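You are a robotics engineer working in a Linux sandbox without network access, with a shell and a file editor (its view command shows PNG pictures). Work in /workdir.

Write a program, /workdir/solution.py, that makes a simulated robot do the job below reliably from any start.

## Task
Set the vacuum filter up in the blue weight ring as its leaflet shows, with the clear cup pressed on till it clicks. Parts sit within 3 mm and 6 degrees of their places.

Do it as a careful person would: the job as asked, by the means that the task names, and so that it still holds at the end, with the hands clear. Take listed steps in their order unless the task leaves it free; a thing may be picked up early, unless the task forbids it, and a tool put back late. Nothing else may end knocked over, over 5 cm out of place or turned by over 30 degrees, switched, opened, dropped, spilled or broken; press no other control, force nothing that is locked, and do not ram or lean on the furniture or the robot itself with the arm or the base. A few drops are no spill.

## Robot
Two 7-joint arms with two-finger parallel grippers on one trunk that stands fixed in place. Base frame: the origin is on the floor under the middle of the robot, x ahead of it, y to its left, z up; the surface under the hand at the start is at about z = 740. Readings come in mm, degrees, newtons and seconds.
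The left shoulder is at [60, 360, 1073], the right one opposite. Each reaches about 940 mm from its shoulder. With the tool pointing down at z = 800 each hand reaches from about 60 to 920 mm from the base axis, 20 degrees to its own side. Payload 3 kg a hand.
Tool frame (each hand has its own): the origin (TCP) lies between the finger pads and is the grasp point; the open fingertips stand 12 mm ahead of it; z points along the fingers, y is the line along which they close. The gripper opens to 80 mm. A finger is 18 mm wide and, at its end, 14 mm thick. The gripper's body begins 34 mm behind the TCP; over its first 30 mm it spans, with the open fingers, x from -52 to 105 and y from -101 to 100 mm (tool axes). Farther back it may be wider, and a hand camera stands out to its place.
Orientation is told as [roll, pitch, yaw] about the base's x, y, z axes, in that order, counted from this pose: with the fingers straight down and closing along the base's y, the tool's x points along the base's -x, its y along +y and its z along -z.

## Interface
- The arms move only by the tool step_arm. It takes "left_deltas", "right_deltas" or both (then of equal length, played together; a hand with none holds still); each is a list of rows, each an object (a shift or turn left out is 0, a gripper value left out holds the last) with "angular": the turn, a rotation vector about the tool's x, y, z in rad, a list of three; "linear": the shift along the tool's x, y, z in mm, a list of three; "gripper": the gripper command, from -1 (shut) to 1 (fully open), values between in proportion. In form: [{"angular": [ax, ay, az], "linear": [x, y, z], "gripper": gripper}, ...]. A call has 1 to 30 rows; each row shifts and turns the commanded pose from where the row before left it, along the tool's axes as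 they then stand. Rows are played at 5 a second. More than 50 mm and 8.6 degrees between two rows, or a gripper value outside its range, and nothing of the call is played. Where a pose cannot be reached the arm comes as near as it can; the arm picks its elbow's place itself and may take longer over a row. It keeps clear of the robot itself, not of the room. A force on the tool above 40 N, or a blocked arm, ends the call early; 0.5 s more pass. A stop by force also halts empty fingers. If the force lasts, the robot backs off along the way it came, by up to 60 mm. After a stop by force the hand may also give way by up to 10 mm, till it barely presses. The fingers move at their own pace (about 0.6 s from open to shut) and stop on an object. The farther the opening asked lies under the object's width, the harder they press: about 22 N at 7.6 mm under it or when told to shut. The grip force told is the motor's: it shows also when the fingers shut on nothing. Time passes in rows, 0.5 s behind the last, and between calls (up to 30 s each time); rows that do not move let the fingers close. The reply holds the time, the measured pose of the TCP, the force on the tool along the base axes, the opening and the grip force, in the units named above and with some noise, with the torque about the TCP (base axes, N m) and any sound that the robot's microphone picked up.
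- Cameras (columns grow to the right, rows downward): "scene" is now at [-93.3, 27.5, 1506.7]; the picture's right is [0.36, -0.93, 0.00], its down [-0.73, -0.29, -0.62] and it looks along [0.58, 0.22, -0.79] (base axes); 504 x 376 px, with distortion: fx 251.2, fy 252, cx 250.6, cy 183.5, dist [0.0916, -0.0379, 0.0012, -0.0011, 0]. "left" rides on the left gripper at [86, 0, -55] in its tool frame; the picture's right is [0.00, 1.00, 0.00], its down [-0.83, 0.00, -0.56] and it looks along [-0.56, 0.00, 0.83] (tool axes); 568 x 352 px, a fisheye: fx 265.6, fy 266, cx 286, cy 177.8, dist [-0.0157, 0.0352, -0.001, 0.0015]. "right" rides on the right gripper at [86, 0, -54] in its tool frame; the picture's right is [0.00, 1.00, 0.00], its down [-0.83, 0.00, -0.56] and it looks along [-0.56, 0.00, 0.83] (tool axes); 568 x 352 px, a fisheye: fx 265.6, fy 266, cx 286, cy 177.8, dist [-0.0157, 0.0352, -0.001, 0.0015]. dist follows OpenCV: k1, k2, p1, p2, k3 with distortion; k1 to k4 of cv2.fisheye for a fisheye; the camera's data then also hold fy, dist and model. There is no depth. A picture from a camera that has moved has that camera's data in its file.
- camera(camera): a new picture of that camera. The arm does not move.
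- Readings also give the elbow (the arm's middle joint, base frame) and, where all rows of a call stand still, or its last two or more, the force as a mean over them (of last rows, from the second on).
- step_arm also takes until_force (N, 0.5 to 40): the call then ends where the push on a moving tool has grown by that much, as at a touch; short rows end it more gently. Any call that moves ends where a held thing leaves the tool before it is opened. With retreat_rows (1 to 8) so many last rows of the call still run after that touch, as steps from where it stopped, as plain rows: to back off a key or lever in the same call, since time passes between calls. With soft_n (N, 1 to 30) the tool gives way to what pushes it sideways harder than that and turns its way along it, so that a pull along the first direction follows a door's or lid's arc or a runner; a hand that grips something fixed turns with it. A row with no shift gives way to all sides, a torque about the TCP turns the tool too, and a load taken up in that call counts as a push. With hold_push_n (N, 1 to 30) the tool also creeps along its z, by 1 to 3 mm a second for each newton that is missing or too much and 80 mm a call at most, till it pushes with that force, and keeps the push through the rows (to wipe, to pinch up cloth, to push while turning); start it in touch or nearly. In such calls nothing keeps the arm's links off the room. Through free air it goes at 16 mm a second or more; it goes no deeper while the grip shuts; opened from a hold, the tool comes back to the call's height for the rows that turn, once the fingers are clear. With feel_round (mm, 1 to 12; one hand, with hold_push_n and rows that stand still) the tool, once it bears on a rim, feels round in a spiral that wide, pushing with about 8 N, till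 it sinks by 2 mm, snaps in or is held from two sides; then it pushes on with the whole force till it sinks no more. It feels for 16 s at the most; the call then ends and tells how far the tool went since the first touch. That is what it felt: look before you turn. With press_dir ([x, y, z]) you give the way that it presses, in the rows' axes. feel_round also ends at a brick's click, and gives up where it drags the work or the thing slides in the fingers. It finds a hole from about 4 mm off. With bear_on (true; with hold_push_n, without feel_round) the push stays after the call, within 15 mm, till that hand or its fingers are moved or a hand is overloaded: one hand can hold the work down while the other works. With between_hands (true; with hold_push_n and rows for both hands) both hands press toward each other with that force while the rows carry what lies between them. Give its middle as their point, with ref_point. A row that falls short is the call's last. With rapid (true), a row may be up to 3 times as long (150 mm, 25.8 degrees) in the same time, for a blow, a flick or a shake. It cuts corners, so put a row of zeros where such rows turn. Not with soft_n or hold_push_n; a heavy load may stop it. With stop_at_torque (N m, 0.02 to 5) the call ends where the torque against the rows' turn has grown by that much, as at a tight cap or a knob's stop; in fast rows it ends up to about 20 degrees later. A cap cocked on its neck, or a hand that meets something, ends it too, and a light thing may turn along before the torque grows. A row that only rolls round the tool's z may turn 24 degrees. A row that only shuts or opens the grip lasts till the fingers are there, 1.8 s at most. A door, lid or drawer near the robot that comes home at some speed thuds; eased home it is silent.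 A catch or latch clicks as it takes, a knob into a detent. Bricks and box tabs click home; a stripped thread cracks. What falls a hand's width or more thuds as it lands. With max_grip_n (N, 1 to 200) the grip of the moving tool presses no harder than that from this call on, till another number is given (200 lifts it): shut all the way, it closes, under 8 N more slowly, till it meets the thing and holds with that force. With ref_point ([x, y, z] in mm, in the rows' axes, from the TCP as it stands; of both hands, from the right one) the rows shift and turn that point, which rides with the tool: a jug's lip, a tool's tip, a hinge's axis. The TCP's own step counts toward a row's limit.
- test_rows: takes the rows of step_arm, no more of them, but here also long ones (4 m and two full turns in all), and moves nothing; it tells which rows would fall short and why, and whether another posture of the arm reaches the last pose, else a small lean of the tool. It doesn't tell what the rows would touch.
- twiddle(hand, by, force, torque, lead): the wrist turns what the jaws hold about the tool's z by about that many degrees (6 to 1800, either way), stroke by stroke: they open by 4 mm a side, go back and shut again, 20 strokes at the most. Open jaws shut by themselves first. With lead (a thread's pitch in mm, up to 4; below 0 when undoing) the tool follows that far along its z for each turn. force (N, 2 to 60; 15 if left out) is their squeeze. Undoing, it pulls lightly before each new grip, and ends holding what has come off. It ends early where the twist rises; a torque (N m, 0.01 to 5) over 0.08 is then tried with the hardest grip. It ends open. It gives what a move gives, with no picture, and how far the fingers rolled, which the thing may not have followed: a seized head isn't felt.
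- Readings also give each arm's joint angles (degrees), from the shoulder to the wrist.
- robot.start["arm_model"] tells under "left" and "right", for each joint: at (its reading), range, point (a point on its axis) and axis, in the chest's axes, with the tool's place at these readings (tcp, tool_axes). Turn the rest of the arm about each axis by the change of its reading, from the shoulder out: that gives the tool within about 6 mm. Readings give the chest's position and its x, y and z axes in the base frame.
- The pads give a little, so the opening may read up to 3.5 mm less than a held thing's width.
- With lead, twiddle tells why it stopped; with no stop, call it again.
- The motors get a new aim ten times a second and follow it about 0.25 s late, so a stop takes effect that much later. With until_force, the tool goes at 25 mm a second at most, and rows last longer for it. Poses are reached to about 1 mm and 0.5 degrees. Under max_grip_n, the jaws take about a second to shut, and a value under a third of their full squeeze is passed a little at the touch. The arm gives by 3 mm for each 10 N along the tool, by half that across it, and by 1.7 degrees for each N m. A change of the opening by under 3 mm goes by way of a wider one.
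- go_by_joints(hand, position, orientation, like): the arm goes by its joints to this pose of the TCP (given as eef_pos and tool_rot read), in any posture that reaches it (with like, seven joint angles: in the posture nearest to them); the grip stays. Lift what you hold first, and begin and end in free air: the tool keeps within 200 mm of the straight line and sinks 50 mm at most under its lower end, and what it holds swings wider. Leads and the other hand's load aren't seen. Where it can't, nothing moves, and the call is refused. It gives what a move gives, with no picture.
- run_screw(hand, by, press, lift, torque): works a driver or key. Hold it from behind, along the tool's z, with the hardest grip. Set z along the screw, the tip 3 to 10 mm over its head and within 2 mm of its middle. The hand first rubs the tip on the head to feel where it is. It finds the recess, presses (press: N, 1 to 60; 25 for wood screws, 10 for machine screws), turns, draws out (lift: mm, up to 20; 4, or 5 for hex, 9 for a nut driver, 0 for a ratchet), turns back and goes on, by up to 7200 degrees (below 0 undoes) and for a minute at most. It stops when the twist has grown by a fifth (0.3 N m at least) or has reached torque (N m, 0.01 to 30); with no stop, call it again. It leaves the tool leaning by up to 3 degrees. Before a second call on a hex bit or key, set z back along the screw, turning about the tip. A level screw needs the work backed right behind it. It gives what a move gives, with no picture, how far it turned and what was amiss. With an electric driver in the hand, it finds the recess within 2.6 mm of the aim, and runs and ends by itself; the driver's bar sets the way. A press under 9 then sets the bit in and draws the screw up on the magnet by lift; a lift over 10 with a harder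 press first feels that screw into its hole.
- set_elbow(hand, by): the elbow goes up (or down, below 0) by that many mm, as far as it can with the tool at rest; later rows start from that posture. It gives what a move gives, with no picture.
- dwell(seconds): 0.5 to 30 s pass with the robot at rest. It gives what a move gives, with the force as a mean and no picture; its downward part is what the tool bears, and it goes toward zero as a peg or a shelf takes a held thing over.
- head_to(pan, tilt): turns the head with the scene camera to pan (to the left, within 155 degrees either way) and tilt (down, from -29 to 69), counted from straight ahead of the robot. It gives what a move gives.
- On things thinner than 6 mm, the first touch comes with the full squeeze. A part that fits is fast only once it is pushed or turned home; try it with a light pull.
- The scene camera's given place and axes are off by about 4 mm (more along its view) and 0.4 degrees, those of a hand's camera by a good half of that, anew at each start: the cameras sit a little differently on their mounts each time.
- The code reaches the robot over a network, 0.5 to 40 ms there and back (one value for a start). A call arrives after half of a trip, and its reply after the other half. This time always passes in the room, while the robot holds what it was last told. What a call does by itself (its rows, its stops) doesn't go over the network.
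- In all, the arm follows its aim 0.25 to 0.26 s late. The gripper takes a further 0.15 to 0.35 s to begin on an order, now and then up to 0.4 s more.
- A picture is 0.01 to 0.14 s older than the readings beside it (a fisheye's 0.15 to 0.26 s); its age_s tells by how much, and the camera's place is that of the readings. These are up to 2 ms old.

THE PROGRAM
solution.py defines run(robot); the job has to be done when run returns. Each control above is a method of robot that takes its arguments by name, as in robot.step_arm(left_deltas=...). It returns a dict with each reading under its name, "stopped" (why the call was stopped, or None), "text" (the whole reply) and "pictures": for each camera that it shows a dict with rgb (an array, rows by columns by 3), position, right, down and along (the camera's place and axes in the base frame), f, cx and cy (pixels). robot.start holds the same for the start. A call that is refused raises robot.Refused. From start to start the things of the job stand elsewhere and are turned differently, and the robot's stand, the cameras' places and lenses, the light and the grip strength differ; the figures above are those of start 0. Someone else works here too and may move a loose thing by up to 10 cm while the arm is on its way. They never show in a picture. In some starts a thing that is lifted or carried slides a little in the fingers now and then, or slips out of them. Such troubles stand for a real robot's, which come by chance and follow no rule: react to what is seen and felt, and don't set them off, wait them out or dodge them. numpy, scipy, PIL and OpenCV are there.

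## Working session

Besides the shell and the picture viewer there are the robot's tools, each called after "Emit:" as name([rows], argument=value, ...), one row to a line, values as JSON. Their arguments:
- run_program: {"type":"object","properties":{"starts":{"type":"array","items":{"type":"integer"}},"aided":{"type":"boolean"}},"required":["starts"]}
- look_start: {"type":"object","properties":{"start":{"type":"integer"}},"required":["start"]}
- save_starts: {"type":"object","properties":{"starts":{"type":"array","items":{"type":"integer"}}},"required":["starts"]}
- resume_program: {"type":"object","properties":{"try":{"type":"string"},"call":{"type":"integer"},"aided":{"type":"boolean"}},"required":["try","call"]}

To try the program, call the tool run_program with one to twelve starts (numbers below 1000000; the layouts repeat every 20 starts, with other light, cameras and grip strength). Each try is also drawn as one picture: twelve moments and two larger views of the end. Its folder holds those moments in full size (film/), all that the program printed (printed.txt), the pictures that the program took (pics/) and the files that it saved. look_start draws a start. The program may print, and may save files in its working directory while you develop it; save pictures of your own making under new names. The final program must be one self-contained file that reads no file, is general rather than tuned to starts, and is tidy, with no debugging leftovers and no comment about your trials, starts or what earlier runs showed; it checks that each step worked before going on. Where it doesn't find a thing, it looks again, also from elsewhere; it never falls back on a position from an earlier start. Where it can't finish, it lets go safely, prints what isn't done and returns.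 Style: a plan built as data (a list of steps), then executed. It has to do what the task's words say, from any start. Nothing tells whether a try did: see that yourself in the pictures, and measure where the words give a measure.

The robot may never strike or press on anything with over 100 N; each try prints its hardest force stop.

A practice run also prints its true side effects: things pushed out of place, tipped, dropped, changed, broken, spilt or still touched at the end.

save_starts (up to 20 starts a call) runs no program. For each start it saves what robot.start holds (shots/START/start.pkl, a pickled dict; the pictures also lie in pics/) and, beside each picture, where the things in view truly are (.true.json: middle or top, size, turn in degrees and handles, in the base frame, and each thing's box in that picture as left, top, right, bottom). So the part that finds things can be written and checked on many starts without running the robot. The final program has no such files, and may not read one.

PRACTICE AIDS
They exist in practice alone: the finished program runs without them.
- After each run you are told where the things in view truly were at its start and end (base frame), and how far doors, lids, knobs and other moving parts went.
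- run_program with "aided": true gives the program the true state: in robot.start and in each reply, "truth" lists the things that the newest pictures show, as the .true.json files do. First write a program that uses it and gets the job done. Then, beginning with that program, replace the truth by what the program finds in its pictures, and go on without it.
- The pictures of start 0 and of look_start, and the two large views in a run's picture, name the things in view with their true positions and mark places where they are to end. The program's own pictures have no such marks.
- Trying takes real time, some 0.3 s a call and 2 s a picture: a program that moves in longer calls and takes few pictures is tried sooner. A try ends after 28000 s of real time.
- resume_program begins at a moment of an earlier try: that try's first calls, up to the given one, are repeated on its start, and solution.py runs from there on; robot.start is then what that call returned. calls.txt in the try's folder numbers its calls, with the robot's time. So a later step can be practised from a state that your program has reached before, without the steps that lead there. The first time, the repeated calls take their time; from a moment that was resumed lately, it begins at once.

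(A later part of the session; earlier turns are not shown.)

```bash
cd /workdir; cat dev/p2.py dev/p3.py dev/p4.py
```

```text
# --------------------------------------------------------------------------- fitting the outline

def blocked(part, pose, points, eye, both_ways=False):
    """Whether the part lies on the sight line in front of each point (or, both ways, also behind it)."""
    toward = unit(eye - points)
    reach = np.hypot(part.radius, part.height / 2)
    nearest = np.sum((part.middle(pose) - points) * toward, axis=1)
    steps = nearest[:, None] + np.arange(-reach, reach, 1.0)
    inside = part.distance(pose, points[:, None] + steps[..., None] * toward[:, None]) < -0.3
    return np.any(inside & (both_ways | (steps > 0)), axis=1)


def edge_points(part, pose, view, others):
    """The points of the part at which the view should show an edge, with their tangents (part's frame)."""
    eye = view.eye
    local = (eye - pose.foot) @ pose.frame
    spacing = max(1.5, np.linalg.norm(local) / 110)
    points, tangents, outer = [], [], []
    for number, (radius, height) in enumerate(part.profile + part.rims):
        angles = np.linspace(0, 2 * np.pi, int(2 * np.pi * radius / spacing) + 4, endpoint=False)
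        cos, sin = np.cos(angles), np.sin(angles)
        points += [np.column_stack([radius * cos, radius * sin, np.full(len(cos), height)])]
        tangents += [np.column_stack([-sin, cos, 0 * cos])]
        outer += [number < len(part.profile)] * len(cos)
    for (r0, h0), (r1, h1) in zip(part.profile, part.profile[1:]):
        graze = (r0 + (r1 - r0) * (local[2] - h0) / (h1 - h0 + 1e-9)) / (np.hypot(*local[:2]) + 1e-9)
        count = int(np.hypot(r1 - r0, h1 - h0) / spacing)
        for side in (-1, 1) if abs(graze) < 1 and count else ():
            angle = np.arctan2(local[1], local[0]) + side * np.arccos(graze)
            start, end = (np.array([r * np.cos(angle), r * np.sin(angle), h]) for r, h in ((r0, h0), (r1, h1)))
            points += [start + np.outer((np.arange(count) + 0.5) / count, end - start)]
            tangents += [np.tile(unit(end - start), (count, 1))]
            outer += [True] * count
    points, tangents, outer = np.vstack(points), np.vstack(tangents), np.array(outer)
    world = pose.place(points)
    keep = (view.lookup(view.clear, world) > 0) & (world[:, 2] > TABLE - 1)
    keep[outer] &= ~blocked(part, pose, world[outer], eye, both_ways=True)
    if 'glass' not in part.colour:
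        keep[~outer] &= ~blocked(part, pose, world[~outer], eye)
    for other, other_pose in others:
        keep &= ~blocked(other, other_pose, world, eye)
    return points[keep], tangents[keep]


def edge_pixels(pose, view, points, tangents):
    """Where edge points lie in the picture, and their normals there."""
    pixels = view.project(pose.place(points))
    return pixels, unit(view.project(pose.place(points + 0.1 * tangents)) - pixels)[:, ::-1] * [1, -1]


def edge_strength(view, pixels, normals, offsets):
    """How clearly an edge crosses each normal at each offset, in units of the picture's grain."""
    spots = pixels[:, None] + offsets[None, :, None] * normals[:, None]
    across, down = (view.sample(slope, spots) for slope in view.slopes)
    nx, ny = normals[:, 0, None, None], normals[:, 1, None, None]
    strength = np.linalg.norm(across * nx + down * ny, axis=-1) - np.linalg.norm(across * ny - down * nx, axis=-1)
    return np.maximum(strength, 0) * view.sample(view.clear, spots)


@dataclass
class Fit:
    pose: Pose
    support: float      # the share of the outline that lies on an edge of the pictures
    points: int


def align(part, views, pose_of, count, others=()):
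    """Lay the part's outline on the pictures' edges; pose_of turns `count` standard scores into a pose."""
    def measure(scores, offsets):
        strengths, gains = [np.zeros((0, len(offsets)))], [np.zeros((0, count))]
        for view in views:
            pose = pose_of(scores)
            points, tangents = edge_points(part, pose, view, others)
            if len(points) < 8:
                continue
            pixels, normals = edge_pixels(pose, view, points, tangents)
            strengths.append(edge_strength(view, pixels, normals, offsets))
            moved = [view.project(pose_of(scores + 0.01 * step).place(points)) for step in np.eye(count)]
            gains.append(100 * np.sum((np.array(moved) - pixels) * normals, axis=-1).T)
        return np.vstack(strengths), np.vstack(gains)

    scores, support = np.zeros(count), np.zeros(0)
    draws = np.random.default_rng(0).uniform(-2, 2, (1000 * min(count, 4), count))
    for spread, blur in ((1.0, 2.0), (0.35, 1.0), (0.12, 0.5)):
        offsets = np.arange(-40, 40.1, 0.5)
        strength, gain = measure(scores, offsets)
        if not len(gain):
            return Fit(pose_of(scores), 0.0, 0)
        merit = ndimage.gaussian_filter1d(np.log1p(strength / 3), blur, axis=1)
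        cells = np.clip(np.round(2 * spread * gain @ draws.T).astype(int) + 80, 0, 160)
        tried = scores + spread * draws
        scores = tried[np.argmax(np.take_along_axis(merit, cells, axis=1).mean(0) - 0.004 * np.sum(tried ** 2, axis=1))]
    for width in (2.5, 2.0, 1.5, 1.5):
        offsets = np.arange(-width, width + 0.01, 0.25)
        strength, gain = measure(scores, offsets)
        peak = strength.argmax(axis=1)
        crest = strength ** 2 * (abs(offsets - offsets[peak, None]) < 0.6)
        found = crest @ offsets / (crest.sum(axis=1) + 1e-9)
        clarity = ramp(strength.max(axis=1, initial=0), 1.5, 4) * (abs(offsets[peak]) < width)
        step = np.zeros(count)
        for _ in range(5):
            weight = clarity / (1 + ((found - gain @ step) / 0.6) ** 2)
            normal = gain.T @ (weight[:, None] * gain) + np.eye(count)
            step = np.linalg.solve(normal, gain.T @ (weight * found) - scores)
        scores = scores + step
        support = clarity * ramp(abs(found - gain @ step), 1.4, 0.7)
    return Fit(pose_of(scores), float(support.sum() / max(len(support), 30)), len(support))


def fit_pose(part, views, guess, shifts, turns=(), pivot=None, others=()):
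    """Refine a guess that may be off by about the given shifts, and turns about the pivot."""
    shifts, turns = np.reshape(shifts, (-1, 3)), np.reshape(turns, (-1, 3))
    pivot = guess.foot if pivot is None else pivot

    def pose_of(scores):
        rotation = turn(scores[len(shifts):] @ turns)
        return Pose(pivot + rotation @ (guess.foot - pivot) + scores[:len(shifts)] @ shifts, rotation @ guess.frame)

    return align(part, views, pose_of, len(shifts) + len(turns), others)


def sideways(amount):
    return amount * np.eye(3)[:2]


def calibrate(camera, views, guess):
    """Find how the camera sits on the tool from views of the ring at several turns and heights."""
    def pose_of(scores):
        camera.error = scores[2:] * [2, 2, 2, 0.2, 0.2, 0.2]
        return guess.shifted(scores[:2] @ sideways(3))

    return align(RING, views, pose_of, 8)


def resting(part, xy, frame):
    """The pose in which the part, so turned, touches the table with its middle over the spot."""
    pose = Pose(np.r_[xy, 0] - part.height / 2 * frame[:, 2], frame)
    return pose.shifted((TABLE - part.lowest(pose)) * UP)


def at_rest(part, pose):
    """The pose in which the part rests on the table, the ring or its stand, if the measured one is nearly that."""
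    pose = part.plain(pose)
    ways = [*product(part.tilts, (0, RING.height)), (0, part.rest)]
    for tilt, rise in sorted(ways, key=lambda way: abs(way[0] - pose.tilt)):
        if abs(tilt - pose.tilt) < 9 and abs(part.lowest(pose) - TABLE - rise) < 3:
            frame = pose.frame @ turn([0, tilt - pose.tilt, 0])
            return resting(part, part.middle(pose)[:2], frame).shifted(rise * UP)
    return upright(pose.foot, pose.foot[2]) if pose.tilt < 2.5 else pose


def likeness_fields(part, view):
    """The blurred share of the part's colour; and its gradient with the edges' doubled directions."""
    shown = cv2.GaussianBlur(view.shows(part.colour).astype(np.float32), (0, 0), 2.5)
    doubled = np.sum((view.slopes[0] + 1j * view.slopes[1]) ** 2, axis=-1)
    doubled = ndimage.gaussian_filter(doubled / (abs(doubled) + 12), 2.0)
    edges = np.dstack([*np.gradient(6 * shown)[::-1], doubled.real, doubled.imag]) * view.clear[..., None]
    return shown, edges.astype(np.float32)


def best_shift(part, views, fields, pose, shifts):
    """Slide the part's outline over the views; return the best score and the pose that has it."""
    score = np.zeros(len(shifts))
    core = np.array([pose.at(height) for _, height in part.probes])
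    for view, (shown, edges) in zip(views, fields):
        points, tangents = edge_points(part, pose.shifted(shifts.mean(0)), view, ())
        if len(points) >= 20:
            some = np.linspace(0, len(points) - 1, 40).astype(int)
            nx, ny = edge_pixels(pose, view, points[some], tangents[some])[1].T
            e = view.sample(edges, view.project(shifts[:, None] + pose.place(points[some]))).transpose(2, 0, 1)
            score += np.mean(abs(e[0] * nx + e[1] * ny) + e[2] * (nx ** 2 - ny ** 2) + e[3] * 2 * nx * ny, axis=1)
            score += 0.5 * view.sample(shown, view.project(shifts[:, None] + core)).mean(axis=1)
    return score.max(), pose.shifted(shifts[score.argmax()])


def refit(part, views, pose, others, spread=2.0):
    """Refine a pose: along the table if the part lies as it does on a table, else in every way."""
    settled = abs(part.lowest(pose) - TABLE) < 0.01 and min(abs(pose.tilt - tilt) for tilt in part.tilts) < 0.01
    if settled or pose.tilt < 0.01:
        return fit_pose(part, views, pose, sideways(spread), 2 * spread * UP, part.middle(pose), others)
    return fit_pose(part, views, pose, spread * np.eye(3), 2 * spread * pose.frame.T[:2], part.middle(pose), others)


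def any_pose(part, views, spot, rises, others, possible):
    """The best possible fit near the spot, with the part lying in any way on the table or about a rise higher."""
    fields = [likeness_fields(part, view) for view in views]

    def best_guesses(tilts, heights, count):
        shifts = np.vstack([grid_points((-27, -27), (28, 28), 3, height).reshape(-1, 3) for height in heights])
        guesses = [best_shift(part, views, fields, resting(part, spot, leaning(tilt, heading)), shifts)
                   for tilt in tilts
                   for heading in np.linspace(0, 360, max(1, round(24 * np.sin(np.radians(tilt)))), endpoint=False)]
        return [pose for _, pose in sorted(guesses, key=lambda guess: -guess[0])[:count]]

    settled = [pose for tilt in part.tilts for pose in best_guesses([tilt], [0], 2)] + best_guesses([0], [part.rest], 1)
    fits = [(0.1, refit(part, views, pose, others, 3)) for pose in settled]
    fits += [(0.0, fit_pose(part, views, pose, 3 * np.eye(3), 6 * pose.frame.T[:2], part.middle(pose), others))
             for pose in best_guesses(range(0, 91 if part.flat else 181, 15), rises, 6)]
    fits = [(bonus + fit.support, fit) for bonus, fit in fits
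            if fit.points >= 90 and part.lowest(fit.pose) > TABLE - 2 and possible(fit.pose)]
    return max(fits, key=lambda entry: entry[0], default=(0, None))[1]


def colour_share(part, views, pose):
    """How much of the part's colour the views show where it is thought to be."""
    points = part.hull(pose)
    points += 0.3 * (part.middle(pose) - points)
    shown = sum(view.lookup(view.shows(part.colour) * view.clear, points).sum() for view in views)
    return shown / (sum(view.lookup(view.clear, points).sum() for view in views) + 1)


# ------------------------------------------------------------------------------ what is in the way

class Clutter:
    """The things on the table that are no parts of the filter, as a field of distances."""
    LOW, HIGH, STEP = np.array([100.0, -700.0]), np.array([1050.0, 700.0]), 5.0
    LOW_THINGS, PEG_RADIUS, LEAFLET_HEIGHT, LEAFLET_SLOPE = 88, 12, 275, 1.8

    def __init__(self, views, places):
        cells = grid_points(self.LOW, self.HIGH, self.STEP, TABLE)
        spots = np.array([pose.foot for pose in places.values()])
        bare = [self._bare_table(view, spots) for view in views]
        self.front = spots[:, 0].min() - 40
        self.heights = self._carve(views, bare, cells, on_table=cells[..., 0] > self.front)
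        self.stand = upright(places[SIEVE].foot, TABLE).spun(heading_of(places[BASE].foot - places[DISC].foot))
        self._outline_known(places, cells)
        self._raise_leaflets(views, bare, cells)
        levels = np.arange(0, self.LEAFLET_HEIGHT + 60, self.STEP)
        free = levels >= self.heights[..., None]
        outside, inside = ndimage.distance_transform_edt(free), ndimage.distance_transform_edt(~free)
        self.distances = self.STEP * (outside - np.maximum(inside - 1, 0))

    @staticmethod
    def _bare_table(view, spots):
        """The smooth grey regions of the picture that lie around the given spots."""
        light = cv2.GaussianBlur(view.tones[2], (0, 0), 0.7)
        smooth = (view.shows('table') * view.clear > 0.5) & (np.hypot(*np.gradient(light)) < 0.022)
        regions, count = ndimage.label(ndimage.binary_opening(smooth, iterations=2))
        around = np.vstack([grid_points(spot[:2] - 80, spot[:2] + 80, 8, TABLE).reshape(-1, 3) for spot in spots])
        hits = np.bincount(view.lookup(regions, around), minlength=count + 1)
        hits[0] = 0
        return ndimage.binary_dilation((hits > 0.3 * hits.max())[regions], np.ones((3, 3))).astype(np.float32)

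    def _carve(self, views, bare, cells, on_table):
        """Each cell stands as high as no view sees bare table through it."""
        heights, standing = np.zeros(cells.shape[:2]), on_table.copy()
        for height in range(4, self.LOW_THINGS, 8):
            seen = [view.lookup(mask, cells[standing] + height * UP) for view, mask in zip(views, bare)]
            standing[standing] = np.sum(seen, axis=0) == 0
            heights[standing] = height + 4
        return heights * ndimage.binary_opening(heights > 0, np.ones((3, 3)))

    def _outline_known(self, places, cells):
        """Clear the parts away, and give the stand and its pegs their true shape."""
        off = {part: np.linalg.norm(cells[..., :2] - pose.foot[:2], axis=-1) for part, pose in places.items()}
        off_stand = STAND.distance(self.stand, cells + STAND.height / 2 * UP)
        self.heights[np.any([off[part] < part.radius + 20 for part in places] + [off_stand < 32], axis=0)] = 0
        self.heights[off_stand < 2] = STAND.height
        for plate in (SIEVE, DISC):
            self.heights[off[plate] < self.PEG_RADIUS] = plate.rest

    def _raise_leaflets(self, views, bare, cells):
        """Wide white things are leaflets, which lean back from their front edge."""
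        white = seen = 0.0
        for view, mask in zip(views, bare):
            pixels = view.project(cells)
            white = white + view.sample((view.shows('paper') * view.clear * (1 - mask)).astype(np.float32), pixels)
            seen = seen + view.sample(view.clear, pixels)
        paper = ndimage.binary_closing((white > 0.5 * seen) & (self.heights > 0), np.ones((3, 15)))
        paper = ndimage.binary_dilation(ndimage.binary_opening(paper, np.ones((4, 30))), np.ones((3, 3)),
                                        iterations=10, mask=self.heights > 44)
        behind = np.maximum.accumulate(paper, axis=0)
        depth = ndimage.maximum_filter1d(np.cumsum(behind, axis=0), 7, axis=1) * self.STEP
        self.heights = np.where(behind, np.minimum(self.LEAFLET_SLOPE * depth, self.LEAFLET_HEIGHT), self.heights)

    def distance(self, points):
        cells = (points - [*self.LOW, TABLE]) / self.STEP
        return ndimage.map_coordinates(self.distances, np.moveaxis(cells, -1, 0), order=1, mode='nearest')


# ------------------------------------------------------------------------------------- the arms

class Setback(Exception):
    """Something did not go as meant; the step may be tried again."""


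STILL = {'linear': [0, 0, 0]}
FINGERS_DOWN = np.diag([-1.0, 1.0, -1.0])


def tool_axes(angles):
    return Rotation.from_euler('xyz', angles, degrees=True).as_matrix() @ FINGERS_DOWN


def tool_angles(axes):
    return Rotation.from_matrix(axes @ FINGERS_DOWN).as_euler('xyz', degrees=True)


def wrapped(angle):
    return (angle + 180) % 360 - 180


def alike(one, other):
    """Whether two poses (tcp, axes) of a tool are much the same."""
    return np.linalg.norm(one[0] - other[0]) < 25 and np.abs(one[1] - other[1]).max() < 0.3


class Link:
    """The robot's controls, with the latest readings and the number of clicks heard."""

    def __init__(self, robot):
        self.robot, self.readings, self.clicks = robot, dict(robot.start), 0

    def call(self, control, **arguments):
        try:
            reply = getattr(self.robot, control)(**arguments)
        except self.robot.Refused as refusal:
            raise Setback(f'{control} was refused: {refusal}') from refusal
        self.readings.update(reply)
        self.clicks += bool(re.search('heard:.*(snap|click)', reply.get('text', '')))
        return reply


class Arm:
    """One arm with its gripper and camera."""
    UPPER_ARM, FOREARM, WRIST_BACK, WRIST_ASIDE, FINGERTIP = 327.0, 393.0, 207.0, 88.0, 12.0
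    FINGER = np.array([(x, y, z) for x in (-9, 0, 9) for y, z in ((0, 12), (14, 12), (16, -4), (25, -18), (34, -30))])
    HOUSING = [(side * x, y, z) for x, z in ((7, -34), (21, -34), (27, -55), (32, -80), (32, -110), (32, -145))
               for side in (-1, 1) for y in np.linspace(-102, 102, 17)]
    FITTINGS = [(x, y, z) for x, z in ((-37, -35), (-53, -35), (-53, -60), (-53, -85), (45, -72), (60, -66),
                                       (73, -54), (95, -40), (109, -68), (90, -86)) for y in (-17, 0, 17)]
    BODY = np.array(HOUSING + FITTINGS)

    def __init__(self, link, side):
        self.link, self.side, self.camera = link, side, Camera()
        self.outward = 1 if side == 'left' else -1
        self.shoulder = np.array([60.0, 360.0 * self.outward, 1073.0])
        self.rest = np.array([380.0, 500.0 * self.outward, 1080.0])
        self.first_posture = list(link.readings[side + '_joint angles'])

    @property
    def tcp(self):
        return np.array(self.link.readings[self.side + '_eef_pos'], float)

    @property
    def axes(self):
        return tool_axes(self.link.readings[self.side + '_tool_rot'])

    @property
    def gap(self):
        return self.link.readings[self.side + '_finger_gap']

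    @property
    def twisted(self):
        """Whether the upper arm or the forearm has rolled so far that the joints have little room left."""
        joints = self.link.readings[self.side + '_joint angles']
        return abs(joints[2]) > 75 or abs(joints[4]) > 120

    def bearing(self, point):
        """The direction and the level distance of a point from the shoulder."""
        level = point[:2] - self.shoulder[:2]
        return heading_of(level), np.linalg.norm(level)

    def wrist(self, tcp, axes):
        """With the elbow up: the wrist's centre, the direction from it to the elbow, and the elbow's axis."""
        back = self.shoulder - tcp
        centre = tcp - self.WRIST_BACK * axes[:, 2] + self.WRIST_ASIDE * unit(back - back @ axes[:, 2] * axes[:, 2])
        home, span = unit(self.shoulder - centre), np.linalg.norm(self.shoulder - centre)
        across = unit(np.array([-home[1], home[0], 0]))
        cos = np.clip((self.FOREARM ** 2 + span ** 2 - self.UPPER_ARM ** 2) / (2 * self.FOREARM * span), -1, 1)
        return centre, cos * home + np.sqrt(1 - cos ** 2) * np.cross(home, across), across

    def effort(self, tcp, axes):
        """How stretched, folded or wound up the arm is in this pose and just above it; infinite if out of reach."""
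        twist = self.outward * wrapped(heading_of(axes[:, 1]) - 90 - self.bearing(tcp)[0])
        other_arm = np.linalg.norm((np.array([self.shoulder, self.rest]) * [1, -1, 1] - tcp)[:, :2], axis=1).min()
        if not -172 < twist < 135 or axes[2, 2] > -0.3 or other_arm < 250:
            return np.inf
        centre, forearm, across = self.wrist(tcp, axes)
        spans = [np.linalg.norm(centre + rise * UP - self.shoulder) for rise in (0, 90)]
        bent_back = np.degrees(np.arcsin(np.cross(axes[:, 2], forearm) @ across)) + 12
        if max(spans) > 703 or min(spans) < 225 or bent_back > 28:
            return np.inf
        excess = (max(spans) - 600) / 60, (330 - min(spans)) / 40, (bent_back - 5) / 10, (320 - other_arm) / 30
        return np.sum(np.maximum(excess, 0) ** 2) + (twist / 100) ** 2

    def fingers(self, tcp, axes, gap):
        finger = self.FINGER + [0, gap / 2, 0]
        return tcp + np.vstack([finger, finger * [1, -1, 1]]) @ axes.T

    def shape(self, tcp, axes, gap):
        """The fingers, the gripper's body and the wrist, each as points with a radius around them."""
        centre, forearm, across = self.wrist(tcp, axes)
        joints = [tcp - 150 * axes[:, 2]] + [centre + along * forearm + aside * across
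                                             for along in (0, 70, 140) for aside in (-70, 0, 70)]
        return (self.fingers(tcp, axes, gap), 0), (tcp + self.BODY @ axes.T, 0), (np.array(joints), 58)

    def over_table(self, tcp, axes, gap):
        """Whether the hand stays clear of the table."""
        return self.fingers(tcp, axes, gap)[:, 2].min() > TABLE + 0.5 and tcp[2] + min(self.BODY @ axes[2]) > TABLE + 4

    def route(self, start, end, step, swing=7.5):
        """Poses (tcp, axes) from start to end, swinging round the shoulder so that the wrist never winds up."""
        ends = []
        for tcp, axes in (start, end):
            (heading, distance), (roll, pitch, yaw) = self.bearing(tcp), tool_angles(axes)
            ends.append(np.array([heading, distance, tcp[2], roll, pitch, wrapped(yaw - heading)]))
        change = ends[1] - ends[0]
        length = np.linalg.norm([np.radians(change[0]) * max(ends[0][1], ends[1][1]), change[1], change[2]])
        angle = abs(change[3]) + abs(change[4]) + abs(change[5] + change[0])
        count = int(max(length / step, angle / swing)) + 2
        return [(np.r_[self.shoulder[:2] + distance * leaning(0, heading)[:2, 0], z],
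                 tool_axes([roll, pitch, twist + heading]))
                for heading, distance, z, roll, pitch, twist in np.linspace(*ends, count)]

    def rows(self, goals, step, swing=7.5):
        """The rows that lead through the goals, each a pose (tcp, axes)."""
        poses = [(self.tcp, self.axes)]
        for goal in goals:
            poses += self.route(poses[-1], goal, step, swing)[1:]
        return [{'linear': ((end - start) @ frame).tolist(),
                 'angular': Rotation.from_matrix(frame.T @ end_frame).as_rotvec().tolist()}
                for (start, frame), (end, end_frame) in zip(poses, poses[1:])]

    def reaches(self, tcp, axes):
        """Whether the arm can go over to the pose, down to it, and away again."""
        height = max(self.tcp[2], tcp[2] + 70)
        raised, above = (np.r_[self.tcp[:2], height], self.axes), (np.r_[tcp[:2], height], axes)
        rows = self.rows([raised, above, (tcp, axes), above, (self.rest, FINGERS_DOWN)], 150, 30)
        return 'fall short' not in self.link.call('test_rows', **{self.side + '_deltas': rows[:30]})['text']

    def play(self, rows, **options):
        """Play rows; return whether they ended at the touch that was asked for."""
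        for first in range(0, len(rows), 30):
            deltas = {self.side + '_deltas': rows[first:first + 30]}
            stopped = self.link.call('step_arm', **deltas, **options)['stopped']
            if stopped and 'as was asked' in stopped:
                return True
            if stopped:
                slipped = 'left the tool' in stopped
                raise Setback(f'the {self.side} hand has ' + ('lost what it held' if slipped else 'met something'))
        return False

    def move(self, tcp, axes=None, step=40, within=6.0):
        """Move through free air, and correct till the tool is that near."""
        axes = self.axes if axes is None else axes
        for _ in range(4):
            if np.linalg.norm(self.tcp - tcp) < within and np.abs(self.axes - axes).max() < 0.01 * within:
                return
            self.play(self.rows([(tcp, axes)], step) + [STILL, STILL])
        if np.linalg.norm(self.tcp - tcp) > 6 or np.abs(self.axes - axes).max() > 0.06:
            raise Setback(f'the {self.side} arm does not get to {np.round(tcp)}')

    def feel(self, tcp, axes, force, step=4):
        """Move slowly till the push has grown by the force; return whether it did."""
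        return self.play(self.rows([(tcp, axes)], step), until_force=force)

    def descend(self, tcp, axes, within):
        """Come down close to things, stopping at any touch; only one at the very end does no harm."""
        if self.tcp[2] - tcp[2] < 5 or not self.feel(tcp, axes, 6, 5):
            self.move(tcp, axes, 20, within)
        elif np.linalg.norm(self.tcp - tcp) > 3:
            raise Setback(f'the {self.side} hand has met something')

    def raise_elbow(self):
        """Bring the elbow back up if it has swung aside, where it would take the forearm near things."""
        centre, forearm, _ = self.wrist(self.tcp, self.axes)
        sag = centre[2] + self.FOREARM * forearm[2] - self.link.readings[self.side + '_elbow'][2]
        note('sag', None, None, self.side, round(sag), self.twisted, self.tcp)
        if sag > 80:
            self.link.call('set_elbow', hand=self.side, by=float(sag))

    def open(self, gap):
        self.play([{'gripper': float(np.clip(gap / 40 - 1, -1, 1))}, STILL])

    def close(self):
        self.play([{'gripper': -1}, STILL, STILL])

    def look(self):
        self.link.call('dwell', seconds=0.6)
        picture = self.link.call('camera', camera=self.side)['pictures'][self.side]
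        return View(self.camera, picture, self.tcp, self.axes, self.gap)


@dataclass
class Hold:
    """A part in a gripper, or a way to take it: its pose in the tool's frame and its width between the fingers."""
    arm: Arm
    part: Part
    width: float
    local: Pose
    rough: bool = False  # pinched anyhow, so that the part may turn in the fingers
    failures: int = 0    # how often the part has not gone into its place in this hold

    @property
    def opening(self):
        return min(self.width + 22, 80)

    @property
    def least_opening(self):
        return min(self.width + 11, 80)

    def pose(self, tcp=None, axes=None):
        """Where the part is, with the tool in that pose or where it stands."""
        tcp, axes = (self.arm.tcp, self.arm.axes) if tcp is None else (tcp, axes)
        return Pose(tcp + axes @ self.local.foot, axes @ self.local.frame)

    def tool(self, pose):
        """Where the tool is, with the part in that pose."""
        axes = pose.frame @ self.local.frame.T
        return pose.foot - axes @ self.local.foot, axes

    def set_pose(self, pose):
        self.local = Pose((pose.foot - self.arm.tcp) @ self.arm.axes, self.arm.axes.T @ pose.frame)

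    def is_firm(self):
        return abs(self.arm.gap - self.width) < 3
```

```bash
cd /workdir; sed -n 1,400p dev/p5.py
```

```text
# ------------------------------------------------------------------------------------ the bench

SURVEY = {'left': ((380, 320), (620, 320), (620, 40)), 'right': ((380, 40), (380, -240), (620, -240))}
SAFE_HEIGHT = 1070
MOST_STRAIN = 130
PLAIN_OUTLINE = 0.85  # with this share of its outline showing, a part is known also in the shade
WORK_AREA = np.array([200, -520]), np.array([880, 560])


class Bench:
    """What is known of the table, and how the arms get about over it."""

    def __init__(self, robot):
        self.link = Link(robot)
        self.arms = [Arm(self.link, side) for side in ('left', 'right')]
        self.places = {}        # part: its pose as last known, unless it is in a hand
        self.astray = set()     # the parts that may no longer be there
        self.stack = [RING]     # the parts that are in place, from the bottom up
        self.hold = None
        self.clutter = None
        self.surveyed = False
        self.overviews = 0
        self.reached_for = []   # the tool poses in which a hand has gone for a part
        self.moved_aside = []   # the parts that were put elsewhere to make room

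    def holds(self, arm):
        return self.hold is not None and self.hold.arm is arm

    def lose(self, part, pose):
        self.places[part] = pose
        self.astray.add(part)

    def seat(self, step):
        return self.places[step.onto].shifted(step.seat * UP)

    def top(self):
        return max(self.places[part].at(part.height)[2] for part in self.stack)

    def stacked(self):
        return [(part, self.places[part]) for part in self.stack]

    def others(self, part):
        """The things that may hide this part."""
        known = [(STAND, self.clutter.stand), *self.places.items()]
        if self.hold:
            known.append((self.hold.part, self.hold.pose()))
        return [(other, pose) for other, pose in known if other is not part and 'glass' not in other.colour]

    def distance_to_parts(self, points, spare=()):
        """How far each point is from the parts, each taken as a row of columns."""
        nearest = np.full(len(points), 500.0)
        for part, pose in self.places.items():
            if part not in spare:
                outline = part.profile if pose.tilt > 20 else ((part.radius, part.height),)
                radii, heights = np.array(outline + (part.side_arm,)).T
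                centres = pose.at(heights[:, None])
                aside = np.linalg.norm(points[:, None, :2] - centres[:, :2], axis=-1) - radii
                above = points[:, None, 2] - centres[:, 2] - radii * np.hypot(*pose.axis[:2])
                outside = np.hypot(np.maximum(aside, 0), np.maximum(above, 0))
                nearest = np.minimum(nearest, np.min(outside + np.minimum(np.maximum(aside, above), 0), axis=1))
        return nearest

    def distance(self, points, spare=()):
        return np.minimum(self.clutter.distance(points), self.distance_to_parts(points, spare))

    def strain(self, arm, tcp, axes, gap, close=()):
        """How bad a pose of the hand is; close lists parts, with their poses, that the fingers are to work at."""
        effort = arm.effort(tcp, axes)
        if effort == np.inf or not arm.over_table(tcp, axes, gap):
            return np.inf
        for (points, radius), wanted, least in zip(arm.shape(tcp, axes, gap), (12, 22, 30), (0, 3, 3)):
            room = self.distance_to_parts(points, [part for part, _ in close]).min() - radius
            near = min([points[:, 2].min() - TABLE - radius]
                       + [part.distance(pose, points).min() for part, pose in close])
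            if room < 0.5 or near < least or STAND.distance(self.clutter.stand, points).min() < radius:
                return np.inf
            room = min(room, self.clutter.distance(points).min() - radius)
            effort += (max(0, wanted - room) / 6) ** 2 + 20 * (room < 2) + (least > 0) * (max(0, 14 - near) / 4) ** 2
        return effort

    def staleness(self, tcp, axes):
        """A cost that keeps the hands from trying the same thing over and over."""
        return 25 * sum(alike((tcp, axes), old) for old in self.reached_for)

    def travel(self, arm, tcp, axes):
        """Go up, across and down, no higher than the hand and what it holds need."""
        def clear(point, frame):
            bodies = list(arm.shape(point, frame, arm.gap))
            if self.holds(arm):
                bodies.append((self.hold.part.hull(self.hold.pose(point, frame)), 0))
            return all(min(self.distance(points).min(), points[:, 2].min() - TABLE) - radius > 18
                       for points, radius in bodies)

        height = max(arm.tcp[2], tcp[2])
        while self.clutter and height < SAFE_HEIGHT and not all(clear(*pose) for pose in arm.route(
                (np.r_[arm.tcp[:2], height], arm.axes), (np.r_[tcp[:2], height], axes), 15)):
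            height += 8
        step = 30 if self.holds(arm) else 42
        arm.move(np.r_[arm.tcp[:2], height], step=step)
        arm.move(np.r_[tcp[:2], height], axes, step)
        if tcp[2] < SAFE_HEIGHT - 50:
            arm.raise_elbow()
        arm.move(tcp, axes, step)

    def withdraw(self, arm):
        """Take the arm aside, by its joints if it has got into a corner."""
        if np.linalg.norm(arm.tcp - arm.rest) < 20 and not arm.twisted:
            return
        if not arm.twisted and arm.reaches(arm.rest, FINGERS_DOWN):
            self.travel(arm, arm.rest, FINGERS_DOWN)
        else:
            arm.play(arm.rows([(np.r_[arm.tcp[:2], SAFE_HEIGHT + 30], arm.axes)], 40))
            self.link.call('go_by_joints', hand=arm.side, position=arm.rest.tolist(), orientation=[0, 0, 0],
                           like=arm.first_posture)

    def make_way(self, arm):
        """Get the other arm out of the way, and untwist this one if its hand is free."""
        for other in self.arms:
            if other is not arm:
                self.withdraw(other)
        if arm.twisted and not self.holds(arm):
            self.withdraw(arm)

    def best_reachable(self, options):
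        """Of options (cost, arm, tcp, axes, ...), the cheapest that its arm can get to, or None."""
        missed = []
        for option in sorted((option for option in options if option[0] < np.inf), key=lambda option: option[0]):
            arm, tcp, axes = option[1:4]
            if len(missed) < 16 and not any(arm is other and alike((tcp, axes), pose) for other, pose in missed):
                self.make_way(arm)
                if arm.reaches(tcp, axes):
                    return option
                note('unreach', None, None, arm.side, tcp, tool_angles(axes), self.link.readings['text'][:170])
                missed.append((arm, (tcp, axes)))
        return None

    def free_spots(self, arm):
        """A few roomy places (cost, xy) on the table within easy reach of the arm."""
        cells = grid_points((self.clutter.front + 50, -330), (760, 340), 15, TABLE + 10).reshape(-1, 3)
        room = np.minimum(self.distance(cells), 110) + 0.4 * np.minimum(self.distance(cells + 60 * UP), 150)
        efforts = [arm.effort(cell, tool_axes([0, 0, arm.bearing(cell)[0]])) for cell in cells]
        costs = (170 - room) / 3 + 3 * np.array(efforts) + abs(cells[:, 1]) / 40
        spots = []
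        for best in np.argsort(costs):
            if len(spots) < 5 and all(np.linalg.norm(cells[best, :2] - xy) > 55 for _, xy in spots):
                spots.append((costs[best], cells[best, :2]))
        return spots


# --------------------------------------------------------------------------------------- looking

def overview(bench):
    """Pictures of the whole work area, each time from somewhere else."""
    views, aside = [], (0, 1, -1)[bench.overviews % 3]
    bench.overviews += 1
    for arm in bench.arms:
        if not bench.holds(arm):
            bench.make_way(arm)
            for x, y in SURVEY[arm.side]:
                bench.travel(arm, np.array([x, y + 60 * aside, SAFE_HEIGHT]), tool_axes([0, 8, 15 * aside]))
                views.append(arm.look())
    return views


def look_at(bench, point, height, count):
    """Pictures of a point from several sides, taken from about that height over it."""
    views = []
    for _ in range(count):
        options = []
        for arm, twist, rise, back in product(bench.arms, range(-120, 121, 30), (0, 40, 80, 130), (40, 110)):
            if not bench.holds(arm):
                axes = tool_axes([0, 0, arm.bearing(point)[0] + twist])
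                tcp = point + back * axes[:, 0] + (height + rise) * UP
                again = sum(12 * max(0, view.axes[:, 0] @ axes[:, 0]) ** 2 for view in views)
                cost = rise / 20 + back / 35 + again + 3 * (np.linalg.norm(arm.tcp - arm.rest) < 20)
                options.append((cost + bench.strain(arm, tcp, axes, 80), arm, tcp, axes))
        option = bench.best_reachable([option for option in options if option[0] < 50])
        if option:
            _, arm, tcp, axes = option
            bench.travel(arm, tcp, axes)
            views.append(arm.look())
    return views


def find_standing(part, views):
    """The best fit of the part anywhere in the work area, standing as it is laid out."""
    z = TABLE + part.rest
    found = [(score, fit_pose(part, views, upright(xy, z), sideways(4)))
             for score, xy in likely_places(part, views, z, *WORK_AREA)[:3]]
    if not found:
        raise Setback(f'the {part.name} is not to be seen')
    return max(found, key=lambda entry: entry[0] + entry[1].support)[1]


def calibrate_at_ring(bench, arm):
    """Find how the camera sits on this hand."""
    bench.make_way(arm)
    ring = bench.places[RING]
    heading, distance = arm.bearing(ring.foot)
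    spot = ring.foot[:2] - max(0, distance - 690) * unit(ring.foot[:2] - arm.shoulder[:2])
    views = []
    for twist, height in ((-45, 260), (-45, 145), (45, 145), (45, 260)):
        bench.travel(arm, np.r_[spot, TABLE + height], tool_axes([0, 0, heading + twist]))
        views.append(arm.look())
    fit = calibrate(arm.camera, views, ring)
    note('cal', RING, fit, arm.camera.error)
    if fit.support < 0.7:
        arm.camera.error = np.zeros(6)
        raise Setback('the weight ring is not where it was seen')
    bench.places[RING] = fit.pose


def survey(bench):
    """Find all parts and the clutter, and calibrate the hand cameras."""
    for arm in bench.arms:
        arm.move(np.r_[arm.tcp[:2], max(arm.tcp[2], SAFE_HEIGHT)])
        arm.open(80)
    views = overview(bench)
    bench.places = {part: find_standing(part, views).pose for part in [RING] + [step.part for step in PLAN]}
    bench.clutter = Clutter(views, bench.places)
    for arm in bench.arms[::-1]:
        calibrate_at_ring(bench, arm)
    for step in PLAN:
        bench.places[step.part] = fit_pose(step.part, views, bench.places[step.part], sideways(2)).pose
    bench.surveyed = True


def suspects(bench, part, views, low, high):
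    """Spots in the box where the part may stand or lie, best first."""
    size = min(part.radius, 0.45 * part.height + 8)
    lying = replace(part, probes=((0.8 * size, size),))
    found = [(score - 0.4 * (bench.clutter.distance(np.r_[xy, z + 10][None])[0] <= 0), xy)
             for shape, z in {(part, TABLE), (part, TABLE + part.rest), (lying, TABLE)}
             for score, xy in likely_places(shape, views, z, low, high)[:8]]
    taken = [(pose.foot[:2], other.radius + 12) for other, pose in bench.places.items()
             if other.colour == part.colour and other not in bench.astray]
    spots = []
    for _, xy in sorted(found, key=lambda entry: -entry[0]):
        if all(np.linalg.norm(xy - spot) > reach for spot, reach in taken):
            spots.append(xy)
            taken.append((xy, 25))
    return spots


def identify(bench, part, spot, rises):
    """Look closely whether the part is at the spot, in whatever pose; if so, note its place."""
    def possible(pose):
        points = part.hull(pose)
        upper = points[points[:, 2] >= part.middle(pose)[2]]
        things = [(STAND, bench.clutter.stand), *bench.places.items()]
        free = all(other.distance(known, upper).min() > -3 for other, known in things if other not in bench.astray)
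        grounded = min(abs(part.lowest(pose) - TABLE - rest) for rest in (0, part.rest)) < 2
        return free and (grounded or bench.distance(points, [part]).min() < 12)

    views = look_at(bench, np.r_[spot, TABLE + rises[0]], max(part.height + 50, 125), 3)
    fit = any_pose(part, views, spot, rises, bench.others(part), possible) if views else None
    if fit is None:
        return False
    share = colour_share(part, views, fit.pose)
    note('identify', part, fit, 'at', spot, 'share %.2f' % share)
    if fit.support < part.proof[0] or share < part.proof[1] * (0.3 if fit.support > PLAIN_OUTLINE else 1):
        return False
    bench.places[part] = at_rest(part, fit.pose)
    bench.astray.remove(part)
    return True


def find(bench, step):
    """Look for a part that has gone astray: on the stack, around where it was last, then all over the table."""
    part = step.part
    near = part.middle(bench.places[part])[:2]
    if step.onto in bench.stack and np.linalg.norm(near - bench.seat(step).foot[:2]) < 50:
        seat = bench.seat(step).foot
        if identify(bench, part, seat[:2], np.arange(seat[2], bench.top() + 8, 6) - TABLE):
            return
    tried = []
    for everywhere in (False, True):
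        views = overview(bench) if everywhere else look_at(bench, np.r_[near, TABLE], 270, 3)
        box = WORK_AREA if everywhere else (near - 200, near + 200)
        spots = [spot for spot in (suspects(bench, part, views, *box) if views else ())
                 if all(np.linalg.norm(spot - old) > 20 for old in tried)]
        for spot in spots[:4 if everywhere else 2]:
            tried.append(spot)
            if identify(bench, part, spot, range(0, 57, 7)):
                return
    raise Setback(f'the {part.name} is not to be found')


def is_seated(bench, step, pose):
    part = step.part
    return np.linalg.norm(part.middle(pose) - part.middle(bench.seat(step))) < 2.6 and pose.tilt < 5.5


def check_seated(bench, step, views):
    """Whether the views show the part in its place; if so, note exactly where."""
    part, seat, others = step.part, bench.seat(step), bench.others(step.part)
    fit = fit_pose(part, views, seat, 1.5 * np.eye(3), sideways(2.5), part.middle(seat), others)
    note('placed', part, fit, 'off', part.middle(fit.pose) - part.middle(seat))
    if fit.support < part.sure or not is_seated(bench, step, fit.pose):
        return False
    bench.places[part] = fit_pose(part, views, seat, sideways(1.5), others=others).pose
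    return True


def check_stack(bench):
    """Find the ring again, and count parts that are no longer in place on it as astray."""
    ring = bench.places[RING]
    views = look_at(bench, ring.foot, bench.top() - TABLE + 70, 2)
    fit = fit_pose(RING, views, ring, sideways(3), others=bench.others(RING))
    if fit.support < RING.sure:
        fit = find_standing(RING, overview(bench))
    note('ring', RING, fit)
    if fit.support < RING.sure:
        raise Setback('the weight ring is not to be found')
    shift = fit.pose.foot - ring.foot
    if np.linalg.norm(shift) > 1.5:
        for part in bench.stack:
            bench.places[part] = bench.places[part].shifted(shift)
    if np.linalg.norm(shift) > 10:
        views = look_at(bench, fit.pose.foot, bench.top() - TABLE + 70, 2)
    for step in reversed(PLAN[:len(bench.stack) - 1]):
        if check_seated(bench, step, views):
            break
        while step.part in bench.stack and not step.covered:
            bench.astray.add(bench.stack.pop())


# -------------------------------------------------------------------------------------- handling

def ways_to_hold(arm, part, band, lean):
    """Holds by that band with the tool leaning so much from the part's axis, the deepest first."""
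    height, width = band
    axes = tool_axes([0, lean, 0])
    for ahead in (3.5, 6, 8.5, 10.8):
        tcp = height * UP - ahead * axes[:, 2]
        if part.flat:
            corner = arm.FINGERTIP * axes[:, 2] - 9 * np.sign(lean) * axes[:, 0]
            tcp = [4.5 * np.sign(lean) * np.cos(np.radians(2 * lean)), 0, height + ahead - arm.FINGERTIP] - corner
        fingers = arm.fingers(tcp, axes, width + 4)
        over_side_arm = fingers[np.hypot(*fingers.T[:2]) < part.side_arm[0], 2] - part.side_arm[1]
        clear_of_side_arm = all(over_side_arm > 5) or all(over_side_arm < -5)
        if clear_of_side_arm and part.distance(upright((0, 0), 0), fingers).min() > 1.2:
            yield ahead, Hold(arm, part, width, Pose(-tcp @ axes, axes.T))


def ways_to_seat(bench, step, hold, spacing=10):
    """Options (cost, arm, tcp, axes) with which the held part stands in its place."""
    if hold.width != step.part.grips[0][1]:
        return []
    tools = [hold.tool(bench.seat(step).spun(spin)) for spin in range(0, 360, spacing)]
    close = bench.stacked() + [(step.part, bench.seat(step))]
    return [(bench.strain(hold.arm, *tool, hold.opening, close), hold.arm, *tool) for tool in tools]


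def ways_to_take(bench, hold, pose):
    """Options (cost, tcp, axes, pose) with which the hand gets that hold, the fingers closing level."""
    part, options = hold.part, []
    on_stack = np.linalg.norm((part.middle(pose) - bench.places[RING].foot)[:2]) < FLASK.radius
    close = bench.stacked() if on_stack else []
    for spun in (pose.spun(spin) for spin in range(0, 360, 10)):
        if abs(spun.frame[2, 1]) < 0.12:
            tool = hold.tool(spun)
            cost = bench.strain(hold.arm, *tool, hold.least_opening, close + [(part, spun)])
            options.append((cost + bench.staleness(*tool), *tool, spun))
    return [option for option in options if option[0] < MOST_STRAIN]


def ways_to_release(hold):
    """Options (cost, pose) with which the hand can let go of the part on a table; the more upright, the cheaper."""
    part, options = hold.part, []
    for pitch, drop in product(range(-70, 71, 10), (0, 8)):
        pose = resting(part, (0, 0), tool_axes([0, pitch, 0]) @ hold.local.frame).shifted(drop * UP)
        if hold.arm.over_table(*hold.tool(pose.shifted(-4 * UP * (not part.flat))), hold.opening):
            rest = part.settles(pose.tilt)
            options.append((rest + abs(pose.tilt - rest) / 2 + drop, pose))
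    return sorted(options, key=lambda option: option[0])


def direct_holds(bench, step, pose):
    """Options (cost, arm, tcp, axes, hold, pose) with which the part can go straight to its place."""
    part, options = step.part, []
    most = 20 if part.flat else 60
    for lean, arm in product(sorted(range(-most, most + 1, 10), key=abs), bench.arms):
        penalty = (6 * lean / most) ** 2 / (1 + pose.tilt / 10)
        for ahead, hold in ways_to_hold(arm, part, part.grips[0], lean):
            if penalty + ahead < min((option[0] for option in options), default=np.inf) + 2:
                takes = ways_to_take(bench, hold, pose)
                after = min(option[0] for option in ways_to_seat(bench, step, hold, 30)) if takes else np.inf
                options += [(cost + ahead + penalty + after, arm, tcp, axes, hold, spun)
                            for cost, tcp, axes, spun in takes if after < 60]
    return options


def righting_holds(bench, part, pose):
    """Options (cost, arm, tcp, axes, hold, pose) with which the part can be put down as upright as may be."""
    options, leans = [], range(-90, 90, 5) if part.flat else range(-180, 180, 10)
    for lean, arm, band in product(leans, bench.arms, part.grips):
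        for ahead, hold in ways_to_hold(arm, part, band, lean):
```

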